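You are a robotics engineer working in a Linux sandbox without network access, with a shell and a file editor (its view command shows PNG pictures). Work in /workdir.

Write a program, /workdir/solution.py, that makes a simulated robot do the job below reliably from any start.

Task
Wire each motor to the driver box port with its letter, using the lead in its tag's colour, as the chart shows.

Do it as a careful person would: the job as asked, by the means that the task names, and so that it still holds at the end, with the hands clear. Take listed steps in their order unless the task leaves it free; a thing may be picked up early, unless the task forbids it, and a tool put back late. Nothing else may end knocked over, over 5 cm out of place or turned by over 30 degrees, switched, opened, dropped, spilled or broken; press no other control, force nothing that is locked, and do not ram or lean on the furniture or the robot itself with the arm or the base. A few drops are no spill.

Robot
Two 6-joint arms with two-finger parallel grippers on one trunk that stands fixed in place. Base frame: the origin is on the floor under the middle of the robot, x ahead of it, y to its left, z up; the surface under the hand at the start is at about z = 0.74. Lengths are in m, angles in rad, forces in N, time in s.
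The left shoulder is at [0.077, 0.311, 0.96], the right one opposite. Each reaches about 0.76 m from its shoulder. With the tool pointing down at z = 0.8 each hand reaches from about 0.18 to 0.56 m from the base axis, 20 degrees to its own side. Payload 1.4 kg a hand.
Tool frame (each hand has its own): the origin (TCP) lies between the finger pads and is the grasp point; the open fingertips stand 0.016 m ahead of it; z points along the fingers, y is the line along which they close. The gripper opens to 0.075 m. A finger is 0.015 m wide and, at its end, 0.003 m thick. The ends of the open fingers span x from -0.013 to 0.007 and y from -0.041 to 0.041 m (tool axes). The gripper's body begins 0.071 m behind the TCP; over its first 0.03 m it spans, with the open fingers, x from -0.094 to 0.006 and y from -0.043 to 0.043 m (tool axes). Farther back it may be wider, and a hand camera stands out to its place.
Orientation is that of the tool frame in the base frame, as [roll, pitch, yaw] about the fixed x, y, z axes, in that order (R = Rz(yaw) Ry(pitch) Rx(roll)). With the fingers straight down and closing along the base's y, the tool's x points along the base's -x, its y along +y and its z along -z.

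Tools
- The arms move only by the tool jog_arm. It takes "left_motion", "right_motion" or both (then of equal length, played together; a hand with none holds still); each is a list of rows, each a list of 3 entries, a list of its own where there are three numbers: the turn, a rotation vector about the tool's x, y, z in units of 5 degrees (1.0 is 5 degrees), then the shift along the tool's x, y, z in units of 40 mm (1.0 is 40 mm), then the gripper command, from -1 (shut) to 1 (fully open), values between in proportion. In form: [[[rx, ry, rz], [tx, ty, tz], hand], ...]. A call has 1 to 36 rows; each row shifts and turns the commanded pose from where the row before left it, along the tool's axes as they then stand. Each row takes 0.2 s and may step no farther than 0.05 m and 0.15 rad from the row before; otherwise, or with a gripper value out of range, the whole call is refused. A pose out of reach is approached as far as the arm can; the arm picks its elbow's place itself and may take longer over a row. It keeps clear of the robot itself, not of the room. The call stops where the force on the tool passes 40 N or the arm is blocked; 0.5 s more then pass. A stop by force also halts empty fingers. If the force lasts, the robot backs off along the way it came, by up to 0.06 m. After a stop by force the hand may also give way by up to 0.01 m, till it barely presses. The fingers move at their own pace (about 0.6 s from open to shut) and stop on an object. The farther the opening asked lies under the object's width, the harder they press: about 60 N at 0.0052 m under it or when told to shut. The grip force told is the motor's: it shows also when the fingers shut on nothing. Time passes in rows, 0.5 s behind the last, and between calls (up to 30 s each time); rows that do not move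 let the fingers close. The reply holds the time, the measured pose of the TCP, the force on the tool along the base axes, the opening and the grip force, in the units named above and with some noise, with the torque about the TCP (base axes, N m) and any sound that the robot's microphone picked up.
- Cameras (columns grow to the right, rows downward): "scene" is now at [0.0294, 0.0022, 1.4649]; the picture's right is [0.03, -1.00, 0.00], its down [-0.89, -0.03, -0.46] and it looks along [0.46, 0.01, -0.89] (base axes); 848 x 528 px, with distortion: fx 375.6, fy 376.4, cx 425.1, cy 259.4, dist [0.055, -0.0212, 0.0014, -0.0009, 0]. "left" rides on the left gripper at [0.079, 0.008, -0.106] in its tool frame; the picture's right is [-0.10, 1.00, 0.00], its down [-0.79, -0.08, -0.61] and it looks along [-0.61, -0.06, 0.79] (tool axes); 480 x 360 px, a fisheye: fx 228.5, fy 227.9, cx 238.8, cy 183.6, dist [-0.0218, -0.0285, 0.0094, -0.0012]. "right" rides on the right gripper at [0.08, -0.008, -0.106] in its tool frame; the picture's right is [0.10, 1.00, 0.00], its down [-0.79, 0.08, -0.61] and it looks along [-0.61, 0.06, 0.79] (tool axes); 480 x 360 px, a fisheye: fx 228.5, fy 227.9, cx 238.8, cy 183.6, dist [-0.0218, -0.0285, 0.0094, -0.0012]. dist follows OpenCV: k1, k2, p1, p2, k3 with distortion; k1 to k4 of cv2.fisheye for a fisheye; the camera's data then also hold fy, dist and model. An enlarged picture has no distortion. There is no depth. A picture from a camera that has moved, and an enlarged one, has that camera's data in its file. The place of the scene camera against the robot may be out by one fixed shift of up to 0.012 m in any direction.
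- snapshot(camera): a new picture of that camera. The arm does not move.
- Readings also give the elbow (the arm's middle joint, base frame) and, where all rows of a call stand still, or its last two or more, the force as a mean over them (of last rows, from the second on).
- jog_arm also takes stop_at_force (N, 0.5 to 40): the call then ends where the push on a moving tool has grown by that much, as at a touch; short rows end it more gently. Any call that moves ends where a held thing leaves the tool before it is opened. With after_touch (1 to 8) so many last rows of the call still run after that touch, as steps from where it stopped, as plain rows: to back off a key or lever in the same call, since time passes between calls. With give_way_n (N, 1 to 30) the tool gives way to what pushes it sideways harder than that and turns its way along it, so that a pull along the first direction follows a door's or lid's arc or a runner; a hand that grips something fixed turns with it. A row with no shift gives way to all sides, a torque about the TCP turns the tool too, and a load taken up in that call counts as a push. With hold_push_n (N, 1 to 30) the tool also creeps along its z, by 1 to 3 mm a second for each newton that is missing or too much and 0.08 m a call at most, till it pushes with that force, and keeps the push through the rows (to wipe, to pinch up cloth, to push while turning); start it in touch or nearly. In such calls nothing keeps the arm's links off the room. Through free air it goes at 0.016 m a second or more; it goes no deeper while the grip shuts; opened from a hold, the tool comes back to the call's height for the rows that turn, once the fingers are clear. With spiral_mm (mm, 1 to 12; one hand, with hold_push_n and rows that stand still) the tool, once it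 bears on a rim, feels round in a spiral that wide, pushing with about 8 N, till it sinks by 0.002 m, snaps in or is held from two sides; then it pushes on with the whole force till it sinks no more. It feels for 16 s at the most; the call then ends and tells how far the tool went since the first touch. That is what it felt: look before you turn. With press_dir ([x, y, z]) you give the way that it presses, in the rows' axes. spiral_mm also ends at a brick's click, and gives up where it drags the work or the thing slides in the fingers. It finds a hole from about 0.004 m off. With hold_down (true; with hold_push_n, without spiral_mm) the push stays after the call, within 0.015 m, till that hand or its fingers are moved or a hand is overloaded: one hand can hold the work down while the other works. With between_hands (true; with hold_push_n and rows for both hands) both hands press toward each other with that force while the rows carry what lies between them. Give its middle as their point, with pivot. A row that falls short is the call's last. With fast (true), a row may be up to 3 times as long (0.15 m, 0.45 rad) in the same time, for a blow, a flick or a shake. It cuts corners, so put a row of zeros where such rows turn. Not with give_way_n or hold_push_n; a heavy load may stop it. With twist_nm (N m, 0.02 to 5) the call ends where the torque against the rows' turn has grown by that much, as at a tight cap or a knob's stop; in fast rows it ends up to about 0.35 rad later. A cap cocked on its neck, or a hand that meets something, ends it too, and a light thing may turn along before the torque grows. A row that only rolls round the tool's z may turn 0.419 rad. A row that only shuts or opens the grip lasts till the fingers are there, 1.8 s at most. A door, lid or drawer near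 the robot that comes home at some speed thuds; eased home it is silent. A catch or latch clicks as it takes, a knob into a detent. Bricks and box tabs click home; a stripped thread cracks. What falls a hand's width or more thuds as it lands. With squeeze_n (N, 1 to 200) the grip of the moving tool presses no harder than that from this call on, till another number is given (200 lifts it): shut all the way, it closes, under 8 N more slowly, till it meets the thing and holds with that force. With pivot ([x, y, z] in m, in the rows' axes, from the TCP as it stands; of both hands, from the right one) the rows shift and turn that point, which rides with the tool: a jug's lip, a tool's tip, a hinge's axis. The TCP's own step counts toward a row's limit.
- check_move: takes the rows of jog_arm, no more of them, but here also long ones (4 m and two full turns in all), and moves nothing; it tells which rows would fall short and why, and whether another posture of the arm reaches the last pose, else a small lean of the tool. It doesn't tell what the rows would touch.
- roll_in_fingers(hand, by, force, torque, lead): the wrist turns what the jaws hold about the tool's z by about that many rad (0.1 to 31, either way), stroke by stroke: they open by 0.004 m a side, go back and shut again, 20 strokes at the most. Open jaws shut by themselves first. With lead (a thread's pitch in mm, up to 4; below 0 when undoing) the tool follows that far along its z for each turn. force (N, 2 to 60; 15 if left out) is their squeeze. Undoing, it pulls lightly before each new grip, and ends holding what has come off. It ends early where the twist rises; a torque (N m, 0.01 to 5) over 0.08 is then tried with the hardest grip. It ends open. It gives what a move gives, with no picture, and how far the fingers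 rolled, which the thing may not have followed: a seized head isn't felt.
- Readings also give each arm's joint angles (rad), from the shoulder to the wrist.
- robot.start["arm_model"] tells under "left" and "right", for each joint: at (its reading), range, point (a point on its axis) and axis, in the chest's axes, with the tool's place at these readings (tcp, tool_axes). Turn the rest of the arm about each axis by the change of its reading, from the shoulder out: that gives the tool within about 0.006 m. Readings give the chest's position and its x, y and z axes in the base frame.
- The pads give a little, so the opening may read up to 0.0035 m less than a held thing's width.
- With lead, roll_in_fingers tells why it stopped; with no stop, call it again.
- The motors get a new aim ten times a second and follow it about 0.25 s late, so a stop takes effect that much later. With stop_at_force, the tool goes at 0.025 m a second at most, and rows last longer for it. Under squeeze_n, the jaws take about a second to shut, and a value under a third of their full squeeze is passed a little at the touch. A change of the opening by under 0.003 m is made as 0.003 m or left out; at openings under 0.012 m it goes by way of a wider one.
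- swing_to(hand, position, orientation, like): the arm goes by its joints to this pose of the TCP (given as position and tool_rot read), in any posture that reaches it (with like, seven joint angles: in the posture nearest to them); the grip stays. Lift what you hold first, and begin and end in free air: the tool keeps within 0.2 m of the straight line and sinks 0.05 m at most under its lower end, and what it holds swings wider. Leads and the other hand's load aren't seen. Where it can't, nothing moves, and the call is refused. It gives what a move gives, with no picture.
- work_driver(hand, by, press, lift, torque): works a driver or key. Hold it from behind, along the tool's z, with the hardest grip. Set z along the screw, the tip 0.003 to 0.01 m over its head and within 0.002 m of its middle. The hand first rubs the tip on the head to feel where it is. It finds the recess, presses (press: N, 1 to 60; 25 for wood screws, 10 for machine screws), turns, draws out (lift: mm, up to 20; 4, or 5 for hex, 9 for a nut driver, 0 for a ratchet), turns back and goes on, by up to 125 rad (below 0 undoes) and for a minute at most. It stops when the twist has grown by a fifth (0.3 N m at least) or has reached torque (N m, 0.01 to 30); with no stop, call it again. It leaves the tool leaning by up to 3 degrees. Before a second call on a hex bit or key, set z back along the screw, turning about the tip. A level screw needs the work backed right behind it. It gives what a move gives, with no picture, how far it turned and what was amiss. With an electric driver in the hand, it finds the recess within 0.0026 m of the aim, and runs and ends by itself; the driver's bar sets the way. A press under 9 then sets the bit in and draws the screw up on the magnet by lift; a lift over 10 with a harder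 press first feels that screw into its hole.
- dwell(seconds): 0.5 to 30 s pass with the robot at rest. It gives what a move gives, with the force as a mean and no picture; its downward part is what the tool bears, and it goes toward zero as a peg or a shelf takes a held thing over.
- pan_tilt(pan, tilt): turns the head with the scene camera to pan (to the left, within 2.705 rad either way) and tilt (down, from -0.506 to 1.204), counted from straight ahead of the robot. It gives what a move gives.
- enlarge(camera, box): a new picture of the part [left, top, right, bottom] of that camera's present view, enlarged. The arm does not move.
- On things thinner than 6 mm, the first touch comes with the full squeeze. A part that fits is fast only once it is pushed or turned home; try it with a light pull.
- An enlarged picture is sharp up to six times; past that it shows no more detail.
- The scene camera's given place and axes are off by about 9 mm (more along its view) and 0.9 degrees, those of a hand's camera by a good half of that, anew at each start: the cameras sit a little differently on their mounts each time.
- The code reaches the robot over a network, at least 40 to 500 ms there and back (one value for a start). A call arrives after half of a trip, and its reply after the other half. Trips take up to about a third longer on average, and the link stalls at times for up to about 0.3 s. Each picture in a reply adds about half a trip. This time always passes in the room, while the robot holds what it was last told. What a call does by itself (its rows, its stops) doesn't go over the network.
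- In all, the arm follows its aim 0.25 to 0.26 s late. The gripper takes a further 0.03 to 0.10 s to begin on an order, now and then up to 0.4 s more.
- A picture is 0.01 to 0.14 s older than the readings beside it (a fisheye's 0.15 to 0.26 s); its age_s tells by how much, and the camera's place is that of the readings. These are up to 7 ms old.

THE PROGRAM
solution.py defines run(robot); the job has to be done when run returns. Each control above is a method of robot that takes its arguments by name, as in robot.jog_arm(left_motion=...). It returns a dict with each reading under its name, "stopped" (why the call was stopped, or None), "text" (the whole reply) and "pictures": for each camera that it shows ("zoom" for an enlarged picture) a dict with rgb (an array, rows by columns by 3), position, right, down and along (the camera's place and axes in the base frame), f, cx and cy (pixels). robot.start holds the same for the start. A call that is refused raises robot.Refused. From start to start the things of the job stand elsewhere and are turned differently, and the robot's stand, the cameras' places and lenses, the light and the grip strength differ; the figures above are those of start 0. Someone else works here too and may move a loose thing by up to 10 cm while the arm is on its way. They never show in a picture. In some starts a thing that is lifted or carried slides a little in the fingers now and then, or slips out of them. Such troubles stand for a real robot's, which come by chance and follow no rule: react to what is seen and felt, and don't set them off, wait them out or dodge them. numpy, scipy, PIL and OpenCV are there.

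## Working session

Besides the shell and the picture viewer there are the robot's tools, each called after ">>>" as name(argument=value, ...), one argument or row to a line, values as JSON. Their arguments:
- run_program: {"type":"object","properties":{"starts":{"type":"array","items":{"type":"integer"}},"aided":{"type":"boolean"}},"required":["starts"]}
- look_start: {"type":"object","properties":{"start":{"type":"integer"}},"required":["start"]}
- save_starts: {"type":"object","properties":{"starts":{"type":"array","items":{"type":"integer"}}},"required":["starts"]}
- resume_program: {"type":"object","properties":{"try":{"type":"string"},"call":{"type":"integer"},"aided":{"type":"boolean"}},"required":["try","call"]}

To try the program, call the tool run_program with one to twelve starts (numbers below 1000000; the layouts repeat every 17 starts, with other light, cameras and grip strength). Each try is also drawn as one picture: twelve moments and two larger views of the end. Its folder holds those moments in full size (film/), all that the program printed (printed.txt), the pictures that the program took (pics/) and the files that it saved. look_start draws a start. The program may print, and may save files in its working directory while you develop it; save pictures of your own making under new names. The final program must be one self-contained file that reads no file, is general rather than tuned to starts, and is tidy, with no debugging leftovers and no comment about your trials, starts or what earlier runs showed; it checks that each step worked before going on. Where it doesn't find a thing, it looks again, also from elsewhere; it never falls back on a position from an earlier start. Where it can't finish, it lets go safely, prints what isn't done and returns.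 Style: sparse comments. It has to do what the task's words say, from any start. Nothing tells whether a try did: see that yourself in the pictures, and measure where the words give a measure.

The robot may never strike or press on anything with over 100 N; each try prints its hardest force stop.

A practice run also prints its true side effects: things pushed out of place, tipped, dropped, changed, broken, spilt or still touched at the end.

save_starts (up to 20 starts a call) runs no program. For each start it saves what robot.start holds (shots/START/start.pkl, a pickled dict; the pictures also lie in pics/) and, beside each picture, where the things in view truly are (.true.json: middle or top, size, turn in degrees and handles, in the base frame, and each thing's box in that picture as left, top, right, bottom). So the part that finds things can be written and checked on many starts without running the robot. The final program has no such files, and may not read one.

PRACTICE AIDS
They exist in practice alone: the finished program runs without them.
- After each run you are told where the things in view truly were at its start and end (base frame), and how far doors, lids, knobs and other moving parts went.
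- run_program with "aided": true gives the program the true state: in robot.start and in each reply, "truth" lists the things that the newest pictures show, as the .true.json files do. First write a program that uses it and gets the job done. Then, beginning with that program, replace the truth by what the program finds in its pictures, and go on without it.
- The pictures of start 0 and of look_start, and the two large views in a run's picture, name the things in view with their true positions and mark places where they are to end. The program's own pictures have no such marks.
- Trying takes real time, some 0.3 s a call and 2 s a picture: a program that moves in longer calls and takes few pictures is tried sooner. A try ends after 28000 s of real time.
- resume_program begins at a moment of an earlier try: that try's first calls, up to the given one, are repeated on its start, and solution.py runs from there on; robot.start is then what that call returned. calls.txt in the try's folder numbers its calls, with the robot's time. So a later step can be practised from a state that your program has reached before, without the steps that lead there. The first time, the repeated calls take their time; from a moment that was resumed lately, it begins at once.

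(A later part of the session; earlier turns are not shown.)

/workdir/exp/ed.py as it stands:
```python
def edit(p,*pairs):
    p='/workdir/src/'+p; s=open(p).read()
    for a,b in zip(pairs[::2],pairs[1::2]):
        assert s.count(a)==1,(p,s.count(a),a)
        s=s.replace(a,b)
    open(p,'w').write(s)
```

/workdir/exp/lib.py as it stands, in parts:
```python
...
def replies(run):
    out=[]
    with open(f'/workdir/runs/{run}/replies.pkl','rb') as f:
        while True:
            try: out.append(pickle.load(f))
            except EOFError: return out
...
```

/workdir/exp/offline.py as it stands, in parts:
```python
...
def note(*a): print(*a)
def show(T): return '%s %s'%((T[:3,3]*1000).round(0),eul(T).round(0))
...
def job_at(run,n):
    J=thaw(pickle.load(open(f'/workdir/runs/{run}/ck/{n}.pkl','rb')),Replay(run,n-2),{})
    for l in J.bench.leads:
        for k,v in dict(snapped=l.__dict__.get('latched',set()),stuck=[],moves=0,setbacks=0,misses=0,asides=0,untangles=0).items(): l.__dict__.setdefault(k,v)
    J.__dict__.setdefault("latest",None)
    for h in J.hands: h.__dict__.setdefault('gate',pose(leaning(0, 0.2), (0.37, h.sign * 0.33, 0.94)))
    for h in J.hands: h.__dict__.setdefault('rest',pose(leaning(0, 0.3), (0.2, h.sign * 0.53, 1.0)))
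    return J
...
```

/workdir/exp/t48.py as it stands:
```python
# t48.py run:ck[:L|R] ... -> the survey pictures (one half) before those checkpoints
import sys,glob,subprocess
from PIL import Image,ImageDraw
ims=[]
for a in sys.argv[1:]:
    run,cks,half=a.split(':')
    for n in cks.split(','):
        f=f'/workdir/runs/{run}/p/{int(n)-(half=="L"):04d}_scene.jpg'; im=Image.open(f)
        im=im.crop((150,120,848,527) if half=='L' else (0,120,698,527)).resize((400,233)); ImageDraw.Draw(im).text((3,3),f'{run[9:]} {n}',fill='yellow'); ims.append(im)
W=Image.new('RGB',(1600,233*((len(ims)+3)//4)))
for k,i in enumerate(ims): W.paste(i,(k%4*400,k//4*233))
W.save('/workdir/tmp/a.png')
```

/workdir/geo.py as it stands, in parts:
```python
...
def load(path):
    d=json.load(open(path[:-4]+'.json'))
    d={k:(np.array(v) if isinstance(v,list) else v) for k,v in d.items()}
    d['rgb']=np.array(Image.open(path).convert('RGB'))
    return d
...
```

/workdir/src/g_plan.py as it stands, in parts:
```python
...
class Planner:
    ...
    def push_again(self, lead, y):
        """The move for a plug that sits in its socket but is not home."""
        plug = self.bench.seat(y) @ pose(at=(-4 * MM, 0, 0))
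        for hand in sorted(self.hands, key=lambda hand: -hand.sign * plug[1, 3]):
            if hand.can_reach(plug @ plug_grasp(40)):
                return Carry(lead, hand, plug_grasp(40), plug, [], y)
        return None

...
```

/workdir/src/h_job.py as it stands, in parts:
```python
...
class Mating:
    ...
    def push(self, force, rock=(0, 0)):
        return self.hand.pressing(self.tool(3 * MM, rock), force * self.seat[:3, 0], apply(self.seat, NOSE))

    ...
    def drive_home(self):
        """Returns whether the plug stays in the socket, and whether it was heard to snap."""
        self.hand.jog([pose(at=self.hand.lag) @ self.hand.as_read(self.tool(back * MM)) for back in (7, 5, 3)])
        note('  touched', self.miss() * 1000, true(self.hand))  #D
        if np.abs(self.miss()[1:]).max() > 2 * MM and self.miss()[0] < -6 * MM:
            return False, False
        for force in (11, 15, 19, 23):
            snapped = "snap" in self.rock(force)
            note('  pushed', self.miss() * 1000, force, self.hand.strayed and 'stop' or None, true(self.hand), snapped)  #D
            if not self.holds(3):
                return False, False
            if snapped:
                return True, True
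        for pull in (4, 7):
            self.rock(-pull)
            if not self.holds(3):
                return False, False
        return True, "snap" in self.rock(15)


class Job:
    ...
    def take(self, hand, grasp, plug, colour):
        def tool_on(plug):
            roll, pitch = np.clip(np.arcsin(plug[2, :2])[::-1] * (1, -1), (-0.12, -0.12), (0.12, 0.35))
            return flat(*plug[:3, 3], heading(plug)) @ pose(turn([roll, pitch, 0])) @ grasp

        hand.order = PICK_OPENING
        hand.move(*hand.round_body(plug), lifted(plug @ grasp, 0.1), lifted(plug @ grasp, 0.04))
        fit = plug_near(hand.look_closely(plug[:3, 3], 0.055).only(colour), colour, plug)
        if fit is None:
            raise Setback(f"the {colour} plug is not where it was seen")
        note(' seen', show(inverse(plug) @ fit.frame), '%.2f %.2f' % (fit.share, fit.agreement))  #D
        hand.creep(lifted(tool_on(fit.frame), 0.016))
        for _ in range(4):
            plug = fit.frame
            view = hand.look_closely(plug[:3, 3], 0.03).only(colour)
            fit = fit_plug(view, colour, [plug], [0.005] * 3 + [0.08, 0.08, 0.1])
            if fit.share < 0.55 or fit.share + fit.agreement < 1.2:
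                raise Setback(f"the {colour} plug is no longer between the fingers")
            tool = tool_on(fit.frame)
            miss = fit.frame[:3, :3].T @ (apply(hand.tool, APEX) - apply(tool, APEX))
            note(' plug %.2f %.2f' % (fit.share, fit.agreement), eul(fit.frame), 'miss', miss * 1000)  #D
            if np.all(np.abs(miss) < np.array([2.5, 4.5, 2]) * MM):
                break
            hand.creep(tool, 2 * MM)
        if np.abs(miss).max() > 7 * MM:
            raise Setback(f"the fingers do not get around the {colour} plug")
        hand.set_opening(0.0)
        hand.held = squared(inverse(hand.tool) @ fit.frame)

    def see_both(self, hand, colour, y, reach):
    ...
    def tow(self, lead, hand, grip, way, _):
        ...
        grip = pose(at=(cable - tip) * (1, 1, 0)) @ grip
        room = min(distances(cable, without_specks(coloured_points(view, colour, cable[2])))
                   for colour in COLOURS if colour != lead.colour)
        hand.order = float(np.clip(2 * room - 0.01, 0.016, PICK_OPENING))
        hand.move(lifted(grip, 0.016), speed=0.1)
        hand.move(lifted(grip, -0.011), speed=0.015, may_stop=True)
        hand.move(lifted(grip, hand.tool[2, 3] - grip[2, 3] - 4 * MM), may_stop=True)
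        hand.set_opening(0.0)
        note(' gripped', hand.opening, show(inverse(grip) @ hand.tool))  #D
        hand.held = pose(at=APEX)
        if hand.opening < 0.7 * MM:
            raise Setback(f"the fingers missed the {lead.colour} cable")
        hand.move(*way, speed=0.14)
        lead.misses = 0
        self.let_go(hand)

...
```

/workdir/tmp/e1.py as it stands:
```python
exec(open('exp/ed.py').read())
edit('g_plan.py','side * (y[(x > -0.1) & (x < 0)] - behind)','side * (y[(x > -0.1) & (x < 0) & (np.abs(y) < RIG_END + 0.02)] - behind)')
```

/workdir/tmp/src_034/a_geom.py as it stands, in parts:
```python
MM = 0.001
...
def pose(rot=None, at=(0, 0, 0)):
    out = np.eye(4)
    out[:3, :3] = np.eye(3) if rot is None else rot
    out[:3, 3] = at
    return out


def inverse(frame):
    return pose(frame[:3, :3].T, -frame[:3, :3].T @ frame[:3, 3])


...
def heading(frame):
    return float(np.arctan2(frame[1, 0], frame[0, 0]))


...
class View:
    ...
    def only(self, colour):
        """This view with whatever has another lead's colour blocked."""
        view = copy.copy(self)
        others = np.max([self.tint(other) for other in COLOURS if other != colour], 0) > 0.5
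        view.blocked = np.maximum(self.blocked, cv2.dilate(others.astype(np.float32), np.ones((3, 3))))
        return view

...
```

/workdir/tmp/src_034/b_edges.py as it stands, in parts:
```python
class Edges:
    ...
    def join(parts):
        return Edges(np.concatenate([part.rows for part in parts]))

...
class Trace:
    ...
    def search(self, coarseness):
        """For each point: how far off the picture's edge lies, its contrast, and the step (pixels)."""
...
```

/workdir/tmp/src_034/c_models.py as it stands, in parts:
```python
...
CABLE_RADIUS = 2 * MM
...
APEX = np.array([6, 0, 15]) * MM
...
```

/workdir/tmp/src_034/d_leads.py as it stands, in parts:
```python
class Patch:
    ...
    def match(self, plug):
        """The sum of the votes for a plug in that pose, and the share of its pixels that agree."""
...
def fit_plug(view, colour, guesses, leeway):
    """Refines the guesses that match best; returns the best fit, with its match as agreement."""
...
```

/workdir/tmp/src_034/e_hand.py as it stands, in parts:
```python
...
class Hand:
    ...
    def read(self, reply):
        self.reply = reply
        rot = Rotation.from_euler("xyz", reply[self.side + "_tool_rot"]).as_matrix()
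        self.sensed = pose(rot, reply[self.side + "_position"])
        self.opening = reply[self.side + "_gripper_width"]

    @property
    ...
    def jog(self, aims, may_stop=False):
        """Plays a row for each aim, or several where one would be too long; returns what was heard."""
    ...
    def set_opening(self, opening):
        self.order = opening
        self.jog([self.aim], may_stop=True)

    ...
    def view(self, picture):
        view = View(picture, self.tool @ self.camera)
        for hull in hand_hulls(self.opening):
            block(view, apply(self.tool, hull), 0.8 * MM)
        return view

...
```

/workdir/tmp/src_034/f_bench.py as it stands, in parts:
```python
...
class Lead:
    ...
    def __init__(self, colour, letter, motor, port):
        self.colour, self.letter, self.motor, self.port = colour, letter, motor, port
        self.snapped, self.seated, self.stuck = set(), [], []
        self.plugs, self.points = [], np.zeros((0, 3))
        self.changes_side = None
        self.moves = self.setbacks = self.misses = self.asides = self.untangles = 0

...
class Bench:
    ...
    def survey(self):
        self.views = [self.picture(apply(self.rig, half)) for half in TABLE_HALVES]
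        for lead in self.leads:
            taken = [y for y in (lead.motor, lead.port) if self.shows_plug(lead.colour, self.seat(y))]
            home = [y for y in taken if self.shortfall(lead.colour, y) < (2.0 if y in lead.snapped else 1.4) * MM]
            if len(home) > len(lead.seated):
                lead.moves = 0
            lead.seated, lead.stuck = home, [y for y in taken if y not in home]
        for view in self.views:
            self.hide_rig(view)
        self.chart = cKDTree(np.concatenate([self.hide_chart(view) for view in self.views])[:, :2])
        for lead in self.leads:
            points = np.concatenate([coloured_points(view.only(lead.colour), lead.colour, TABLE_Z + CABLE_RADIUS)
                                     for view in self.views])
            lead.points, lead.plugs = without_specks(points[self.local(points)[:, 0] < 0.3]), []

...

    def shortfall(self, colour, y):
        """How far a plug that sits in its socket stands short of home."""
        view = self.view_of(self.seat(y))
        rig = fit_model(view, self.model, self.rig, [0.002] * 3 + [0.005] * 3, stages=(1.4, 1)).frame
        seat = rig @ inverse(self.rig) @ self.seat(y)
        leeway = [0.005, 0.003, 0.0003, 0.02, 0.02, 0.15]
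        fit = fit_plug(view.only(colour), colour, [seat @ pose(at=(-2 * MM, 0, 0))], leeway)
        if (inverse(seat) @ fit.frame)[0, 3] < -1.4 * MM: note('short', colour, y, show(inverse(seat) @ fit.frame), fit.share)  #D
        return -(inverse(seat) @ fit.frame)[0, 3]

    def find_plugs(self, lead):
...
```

View /workdir/tmp/a.png

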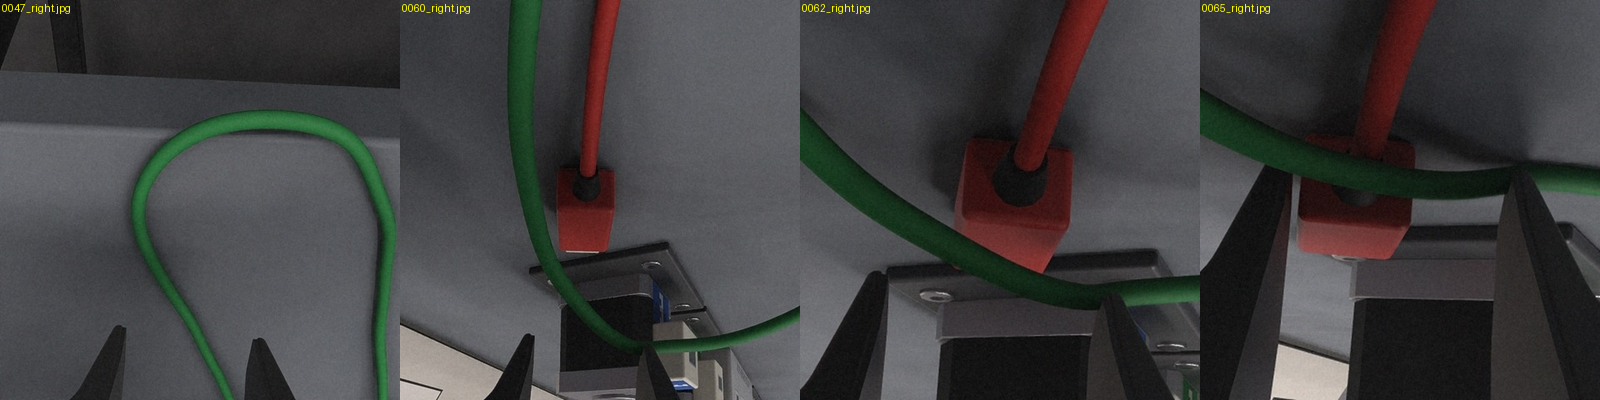

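```bash
cd /workdir
cat > exp/t49.py <<'E'
import sys,re,pickle,glob,numpy as np
# per tow: opening (mm) and grip force at the grip and at the end of the way
rows=[]
for d in [d for a in sys.argv[1:] for d in sorted(glob.glob(f'/workdir/runs/{a}_start*'))]:
    R={}
    with open(d+'/replies.pkl','rb') as f:
        while True:
            try: x=pickle.load(f); R[x[0]]=x
            except EOFError: break
    side=None
    for l in open(d+'/log.txt'):
        m=re.search(r'TOW \w+ (\w+)',l)
        if m: side=m[1]
        m=re.match(r'\[(\d+) .*gripped (\S+) \[(.*?)\]',l)
        if m and int(m[1])+1 in R:
            n=int(m[1]); g=lambda k,w:R[k][3][side+w]
            rows.append((d[14:],n,g(n,'_gripper_width')*1e3,g(n+1,'_gripper_width')*1e3,g(n,'_grip_force'),g(n+1,'_grip_force'),float(m[3].split()[2])))
A=np.array([r[2:] for r in rows]); print(len(A))
print('at grip',np.histogram(A[:,0],[-1,.3,.7,1.5,2,2.5,3,3.5,4,5,20])[0]); print('at end ',np.histogram(A[:,1],[-1,.3,.7,1.5,2,2.5,3,3.5,4,5,20])[0]); print('force',np.percentile(A[:,2],[0,10,50,90,100]),np.percentile(A[:,3],[0,10,50,90,100]))
print(' | '.join('%s:%d %.1f>%.1f z%.0f'%(r[0].replace('_start','/'),r[1],r[2],r[3],r[6]) for r in rows if r[2]>0.7 and (r[2]<2 or r[3]<2)))
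E
python3 exp/t49.py 028 029 030 031 032 033 038 039
```

```text
345
at grip [ 27   1  42 117 140  13   1   2   1   1]
at end  [ 29   1  71 126 103  11   1   3   0   0]
force [ 0.1  50.34 55.9  60.   61.1 ] [40.3 50.  55.9 60.1 60.5]
028/20:23 1.6>1.6 z0 | 028/20:85 1.9>1.4 z1 | 028/21:24 1.9>1.9 z-1 | 028/22:24 2.1>1.9 z-1 | 028/23:24 1.9>1.9 z-0 | 028/23:38 1.9>1.9 z-1 | 028/23:218 1.1>1.1 z-0 | 028/23:231 1.4>1.4 z0 | 028/23:369 1.6>1.6 z-2 | 028/23:476 1.6>1.6 z6 | 028/27:24 1.6>1.5 z1 | 028/27:37 1.6>1.5 z0 | 028/27:50 1.9>1.9 z1 | 028/27:79 2.0>1.8 z0 | 028/27:133 2.0>1.8 z-0 | 028/27:146 2.0>1.8 z0 | 028/27:159 2.2>1.8 z0 | 028/27:204 0.9>0.9 z-3 | 028/30:24 1.9>1.9 z0 | 028/30:104 1.9>1.9 z3 | 028/32:25 1.2>1.0 z1 | 028/32:38 2.0>1.8 z-1 | 028/32:175 1.8>1.8 z-1 | 028/33:38 2.1>1.8 z1 | 028/33:103 2.1>1.8 z1 | 028/40:169 1.7>1.0 z-1 | 028/40:515 1.7>1.7 z6 | 028/40:683 2.0>1.7 z6 | 028/40:725 1.7>1.7 z2 | 028/40:738 1.0>0.0 z2 | 029/15:25 1.7>1.2 z1 | 029/15:100 1.9>1.9 z1 | 029/15:180 1.9>1.9 z-1 | 029/23:24 1.9>1.9 z0 | 029/23:154 2.2>1.6 z-0 | 029/23:167 1.1>0.8 z-0 | 029/23:180 1.6>1.1 z0 | 029/23:359 1.9>1.9 z4 | 029/23:372 2.2>1.9 z4 | 029/32:25 1.2>0.8 z0 | 029/32:38 2.0>1.8 z-1 | 029/32:133 1.8>1.8 z-1 | 029/40:40 2.0>1.7 z0 | 029/40:179 1.0>1.0 z-1 | 029/49:25 1.6>1.6 z1 | 029/6:40 1.9>1.8 z-1 | 029/6:87 2.1>1.8 z-0 | 029/6:156 1.4>1.0 z-1 | 030/102:25 1.5>1.3 z0 | 030/104:25 1.9>1.9 z-4 | 030/104:41 1.8>1.8 z-2 | 030/105:24 1.5>1.5 z-2 | 030/105:93 1.5>1.5 z0 | 030/108:41 1.9>1.9 z-1 | 030/108:138 1.5>1.2 z-2 | 030/108:243 1.9>1.9 z-3 | 030/108:367 1.9>1.9 z2 | 030/108:881 1.9>1.9 z1 | 030/108:911 1.9>1.9 z5 | 030/108:943 1.9>1.9 z3 | 030/108:956 1.2>1.2 z4 | 030/108:969 1.5>1.5 z3 | 030/108:999 1.9>1.9 z3 | 030/108:1040 1.5>1.5 z3 | 030/110:78 1.1>1.1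 z-1 | 030/110:92 1.5>1.3 z-2 | 030/112:26 1.4>0.7 z-1 | 030/112:40 2.2>1.8 z-1 | 030/112:54 1.8>1.8 z-1 | 030/112:68 1.4>1.1 z-1 | 030/112:99 1.4>1.1 z-2 | 030/112:172 1.8>1.1 z1 | 030/112:346 1.4>1.4 z-1 | 030/112:374 1.8>1.8 z2 | 030/115:110 1.5>1.5 z3 | 030/117:26 1.2>1.2 z0 | 030/117:130 1.9>1.9 z-1 | 030/118:26 2.0>1.6 z-1 | 030/118:60 1.6>1.6 z0 | 030/118:168 2.0>1.6 z-1 | 030/125:143 1.8>1.8 z-3 | 030/125:336 1.8>1.5 z-2 | 030/134:146 1.2>1.2 z-1 | 031/204:25 2.0>1.9 z-0 | 031/206:25 1.9>1.9 z-3 | 031/206:41 1.6>1.1 z-2 | 031/208:25 2.2>1.9 z-1 | 031/210:42 1.7>1.7 z-1 | 031/210:177 1.7>1.7 z5 | 031/210:191 1.7>1.7 z6 | 031/210:205 1.3>1.0 z6 | 031/210:220 1.7>1.3 z5 | 031/213:25 2.0>1.7 z-0 | 031/214:26 1.1>0.9 z0 | 031/214:40 1.5>1.3 z-1 | 031/214:54 1.3>1.3 z-1 | 031/214:85 1.8>1.8 z-1 | 031/214:169 1.3>1.1 z6 | 031/217:132 1.8>1.8 z1 | 031/218:36 2.2>1.9 z-2 | 031/218:146 1.6>1.1 z6 | 031/218:433 1.9>1.9 z-5 | 031/219:26 1.6>1.6 z0 | 031/219:164 1.3>0.9 z3 | 031/220:26 2.0>1.8 z-0 | 031/227:185 1.7>1.7 z4 | 031/227:199 1.3>0.7 z6 | 031/227:213 1.7>1.7 z6 | 031/227:228 1.3>1.3 z5 | 031/227:532 1.3>1.3 z4 | 031/227:623 1.7>1.7 z0 | 031/231:26 1.8>1.0 z-1 | 031/231:40 1.8>1.8 z-1 | 031/231:54 1.8>1.8 z-1 | 031/231:168 1.6>1.0 z5 | 031/231:182 1.3>1.0 z5 | 032/306:25 1.9>1.5 z-0 | 032/307:25 2.0>1.7 z-1 | 032/311:95 2.0>1.7 z-1 | 032/312:43 1.6>1.6 z-0 | 032/312:141 2.0>0.8 z-1 | 032/315:25 1.7>1.7 z0 | 032/316:26 1.6>1.6 z1 | 032/316:40 1.6>1.6 z-0 | 032/316:54 1.2>1.2 z0 | 032/316:86 2.0>1.2 z-1 | 032/322:56 1.5>1.8 z-0 | 032/329:42 1.8>1.5 z-1 | 032/329:139 1.3>1.1 z-2 | 032/333:26 2.2>1.8 z-0 | 032/333:40 1.8>1.8 z-1 | 032/333:54 1.8>1.4 z-0 | 032/333:99 1.4>1.1 z-1 | 032/333:185 2.2>1.8 z0 | 033/342:25 1.8>1.8 z-5 | 033/342:45 2.1>1.8 z-5 | 033/344:25 1.9>1.5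 z-2 | 033/348:84 2.1>1.9 z0 | 033/348:100 1.8>1.8 z-1 | 033/350:26 1.4>0.8 z-0 | 033/350:42 1.4>1.1 z-1 | 033/350:56 1.4>1.1 z-1 | 033/350:87 1.9>1.9 z-1 | 033/350:142 1.6>1.1 z-0 | 033/350:156 2.2>1.9 z-1 | 033/352:97 1.7>1.4 z-2 | 033/356:110 2.2>1.9 z-0 | 033/356:152 1.7>1.7 z-4 | 033/367:26 1.6>0.8 z-0 | 033/367:40 1.8>1.8 z-1 | 033/367:148 1.8>1.2 z-1 | 033/367:241 1.8>1.8 z-4 | 033/384:26 1.9>1.9 z-0 | 033/384:40 1.9>1.7 z-0 | 033/384:58 1.9>1.4 z0 | 033/384:89 1.9>1.0 z-0 | 033/384:138 1.7>1.4 z-0 | 033/384:152 1.9>1.9 z-1 | 038/510:25 1.6>1.4 z-0 | 038/511:25 1.7>1.4 z-2 | 038/513:93 1.5>1.2 z1 | 038/514:25 2.1>1.9 z-2 | 038/519:24 1.9>1.9 z0 | 038/519:267 2.2>1.9 z-7 | 038/522:25 1.4>1.0 z-0 | 038/522:96 2.1>1.8 z-0 | 039/612:24 1.9>1.7 z-0 | 039/612:37 1.7>1.7 z-1 | 039/612:51 1.0>0.7 z-0 | 039/613:24 1.6>1.2 z-0 | 039/613:37 1.7>1.5 z-1 | 039/613:51 1.0>0.0 z-1 | 039/613:238 2.0>1.9 z-1 | 039/614:24 1.9>1.4 z-2 | 039/614:37 1.3>1.0 z1 | 039/614:52 1.4>1.3 z-4 | 039/614:154 1.1>1.0 z1 | 039/615:23 1.6>1.6 z-1 | 039/615:36 1.6>1.6 z1 | 039/616:24 1.7>1.4 z-2 | 039/617:37 1.9>1.6 z-2 | 039/617:51 2.2>1.9 z-2 | 039/619:24 1.9>1.9 z-1 | 039/619:37 1.9>1.5 z0 | 039/619:161 1.5>1.5 z-1 | 039/620:23 1.4>1.0 z0 | 039/620:36 1.4>1.4 z1 | 039/620:50 1.7>1.7 z1 | 039/620:64 1.0>0.7 z1 | 039/620:92 1.7>1.7 z-1 | 039/620:163 1.4>1.4 z-1 | 039/621:23 2.0>1.7 z-0 | 039/621:36 2.0>1.7 z-3 | 039/623:37 2.1>1.8 z-2 | 039/623:268 1.7>1.6 z0 | 039/624:24 1.6>1.6 z1 | 039/624:37 1.9>1.9 z-3 | 039/624:58 1.6>1.3 z-0 | 039/626:212 1.9>1.9 z3
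```

```bash
cd /workdir && sed -n '96,105p;120,132p' src/f_bench.py | cut -c1-150; sed -n '33,56p' src/h_job.py | grep -v "#D"; python3 - <<'E'
exec(open('exp/ed.py').read())
edit('e_hand.py',
'''        self.opening = reply[self.side + "_gripper_width"]
''','''        self.opening, self.squeeze = reply[self.side + "_gripper_width"], reply[self.side + "_grip_force"]
''')
edit('h_job.py',
'''        hand.set_opening(0.0)
        hand.held = pose(at=APEX)
''','''        hand.set_opening(CABLE_RADIUS)  # shut all the way, the fingers would crush the cable
        hand.held = pose(at=APEX)
''',
'''        if hand.opening < 0.7 * MM:
''','''        if hand.squeeze < 3:
''',
'''note(' gripped', hand.opening, show(inverse(grip) @ hand.tool))''','''note(' gripped', hand.opening, show(inverse(grip) @ hand.tool), hand.squeeze)''',
'''            if snapped:
                return True, True
''','''            if snapped:
                self.hand.jog([self.push(force) for force in (2, 6, 9, 11, 11, 11, 8, 4, 0)], may_stop=True)
                return True, True
''')
edit('f_bench.py',
'''        self.snapped, self.seated, self.stuck = set(), [], []
''','''        self.snapped, self.pushed_again, self.seated, self.stuck = set(), set(), [], []
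''',
'''            home = [y for y in taken if self.shortfall(lead.colour, y) < (2.0 if y in lead.snapped else 1.4) * MM]
''','''            home = [y for y in taken if self.is_home(lead, y, wired=len(taken) == 2)]
''',
'''    def shortfall(self, colour, y):
        """How far a plug that sits in its socket stands short of home."""
''','''    def is_home(self, lead, y, wired):
        """Whether a plug is all the way in its socket. Once its lead is wired, it should also sit straight."""
''',
'''        fit = fit_plug(view.only(colour), colour, [seat @ pose(at=(-2 * MM, 0, 0))], leeway)
''','''        fit = fit_plug(view.only(lead.colour), lead.colour, [seat @ pose(at=(-2 * MM, 0, 0))], leeway)
        plug = inverse(seat) @ fit.frame
''',
'''        if (inverse(seat) @ fit.frame)[0, 3] < -1.4 * MM: note('short', colour, y, show(inverse(seat) @ fit.frame), fit.share)  #D
''','''        note('short', lead.colour, y, show(plug), fit.share)  #D
''',
'''        return -(inverse(seat) @ fit.frame)[0, 3]
''','''        askew = wired and y not in lead.pushed_again and abs(heading(plug)) > np.radians(4.5)
        return -plug[0, 3] < (2.0 if y in lead.snapped else 1.4) * MM and not askew
''')
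edit('g_plan.py',
'''        """The move for a plug that sits in its socket but is not home."""
''','''        """The move for a plug that sits in its socket but is not home."""
        lead.pushed_again.add(y)
''')
E
grep -n "snapped" src/h_job.py | grep -v "#D"; sed -i 's/asides=0,untangles=0/asides=0,untangles=0,pushed_again=set()/' exp/offline.py
```

```text
    def survey(self):
        self.views = [self.picture(apply(self.rig, half)) for half in TABLE_HALVES]
        for lead in self.leads:
            taken = [y for y in (lead.motor, lead.port) if self.shows_plug(lead.colour, self.seat(y))]
            home = [y for y in taken if self.shortfall(lead.colour, y) < (2.0 if y in lead.snapped else 1.4) * MM]
            if len(home) > len(lead.seated):
                lead.moves = 0
            lead.seated, lead.stuck = home, [y for y in taken if y not in home]
        for view in self.views:
            self.hide_rig(view)
        return share > 0.5

    def shortfall(self, colour, y):
        """How far a plug that sits in its socket stands short of home."""
        view = self.view_of(self.seat(y))
        rig = fit_model(view, self.model, self.rig, [0.002] * 3 + [0.005] * 3, stages=(1.4, 1)).frame
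        seat = rig @ inverse(self.rig) @ self.seat(y)
        leeway = [0.005, 0.003, 0.0003, 0.02, 0.02, 0.15]
        fit = fit_plug(view.only(colour), colour, [seat @ pose(at=(-2 * MM, 0, 0))], leeway)
        if (inverse(seat) @ fit.frame)[0, 3] < -1.4 * MM: note('short', colour, y, show(inverse(seat) @ fit.frame), fit.share)  #D
        return -(inverse(seat) @ fit.frame)[0, 3]

    def find_plugs(self, lead):

    def holds(self, pull):
        depth = self.miss()[0]
        self.hand.jog([self.push(-pull / 2), self.push(-pull)], may_stop=True)
        return self.miss()[0] > max(depth - 6 * MM, -0.012)

    def drive_home(self):
        """Returns whether the plug stays in the socket, and whether it was heard to snap."""
        self.hand.jog([pose(at=self.hand.lag) @ self.hand.as_read(self.tool(back * MM)) for back in (7, 5, 3)])
        if np.abs(self.miss()[1:]).max() > 2 * MM and self.miss()[0] < -6 * MM:
            return False, False
        for force in (11, 15, 19, 23):
            snapped = "snap" in self.rock(force)
            if not self.holds(3):
                return False, False
            if snapped:
                return True, True
        for pull in (4, 7):
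            self.rock(-pull)
            if not self.holds(3):
                return False, False
47:            snapped = "snap" in self.rock(force)
51:            if snapped:
197:            stays, snapped = mating.drive_home()
198:            if snapped:
199:                lead.snapped.add(y)
226:            lead.snapped.discard(socket)Traceback (most recent call last):
  File "<stdin>", line 6, in <module>
  File "<string>", line 4, in edit
AssertionError: ('/workdir/src/h_job.py', 0, '        hand.set_opening(0.0)\n        hand.held = pose(at=APEX)\n')
```

```bash
cd /workdir && python3 - <<'E'
exec(open('exp/ed.py').read())
edit('h_job.py',
'''        hand.set_opening(0.0)
        note(' gripped', hand.opening, show(inverse(grip) @ hand.tool))  #D
''','''        hand.set_opening(CABLE_RADIUS)  # shut all the way, the fingers would crush the cable
        note(' gripped', hand.opening, show(inverse(grip) @ hand.tool), hand.squeeze)  #D
''',
'''        if hand.opening < 0.7 * MM:
''','''        if hand.squeeze < 3:
''',
'''    def drive_home(self):
        """Returns whether the plug stays in the socket, and whether it was heard to snap."""
''','''    def drive_home(self, latched):
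        """Returns whether the plug stays in the socket, and whether it was heard to snap; a latched one is silent."""
''',
'''            if snapped:
                return True, True
''','''            if snapped or latched:
                self.hand.jog([self.push(force) for force in (2, 6, 9, 11, 11, 11, 8, 4, 0)], may_stop=True)
                return True, snapped
''',
'''            stays, snapped = mating.drive_home()
''','''            stays, snapped = mating.drive_home(latched=started and y in lead.snapped)
            lead.snapped.discard(y)
''',
'''            lead.snapped.discard(socket)
''','')
edit('f_bench.py',
'''        self.snapped, self.seated, self.stuck = set(), [], []
''','''        self.snapped, self.pushed_again, self.seated, self.stuck = set(), set(), [], []
''',
'''            home = [y for y in taken if self.shortfall(lead.colour, y) < (2.0 if y in lead.snapped else 1.4) * MM]
''','''            home = [y for y in taken if self.is_home(lead, y, wired=len(taken) == 2)]
''',
'''    def shortfall(self, colour, y):
        """How far a plug that sits in its socket stands short of home."""
''','''    def is_home(self, lead, y, wired):
        """Whether a plug is all the way in its socket. Once its lead is wired, it should also sit straight."""
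''',
'''        fit = fit_plug(view.only(colour), colour, [seat @ pose(at=(-2 * MM, 0, 0))], leeway)
''','''        fit = fit_plug(view.only(lead.colour), lead.colour, [seat @ pose(at=(-2 * MM, 0, 0))], leeway)
        plug = inverse(seat) @ fit.frame
''',
'''        if (inverse(seat) @ fit.frame)[0, 3] < -1.4 * MM: note('short', colour, y, show(inverse(seat) @ fit.frame), fit.share)  #D
''','''        note('short', lead.colour, y, show(plug), fit.share)  #D
''',
'''        return -(inverse(seat) @ fit.frame)[0, 3]
''','''        askew = wired and y not in lead.pushed_again and abs(heading(plug)) > np.radians(4.5)
        return -plug[0, 3] < (2.0 if y in lead.snapped else 1.4) * MM and not askew
''')
edit('g_plan.py',
'''        """The move for a plug that sits in its socket but is not home."""
''','''        """The move for a plug that sits in its socket but is not home."""
        lead.pushed_again.add(y)
''')
E
sed -n '/def insert/,/def let_go/p' src/h_job.py; awk 'length>120' src/*.py | grep -v "#D"; grep -c "self.squeeze" src/e_hand.py
./build.sh exp/scramble.py
```

```text
    def insert(self, hand, lead, y, started):
        for aside in SEARCH:
            mating = Mating(hand, self.bench.seat(y), aside)
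            if started:
                self.see_rig(hand, y, 0.025)
            else:
                self.line_up(mating, lead.colour, y)
            stays, snapped = mating.drive_home(latched=started and y in lead.snapped)
            lead.snapped.discard(y)
            if snapped:
                lead.snapped.add(y)
            if stays:
                hand.jog([pose(at=hand.lag) @ hand.sensed], may_stop=True)
                return
            hand.move(mating.tool(0.04), speed=0.1)
            started = False
        raise Setback(f"the {lead.colour} plug did not go into its socket")

    def let_go(self, hand):
1
```

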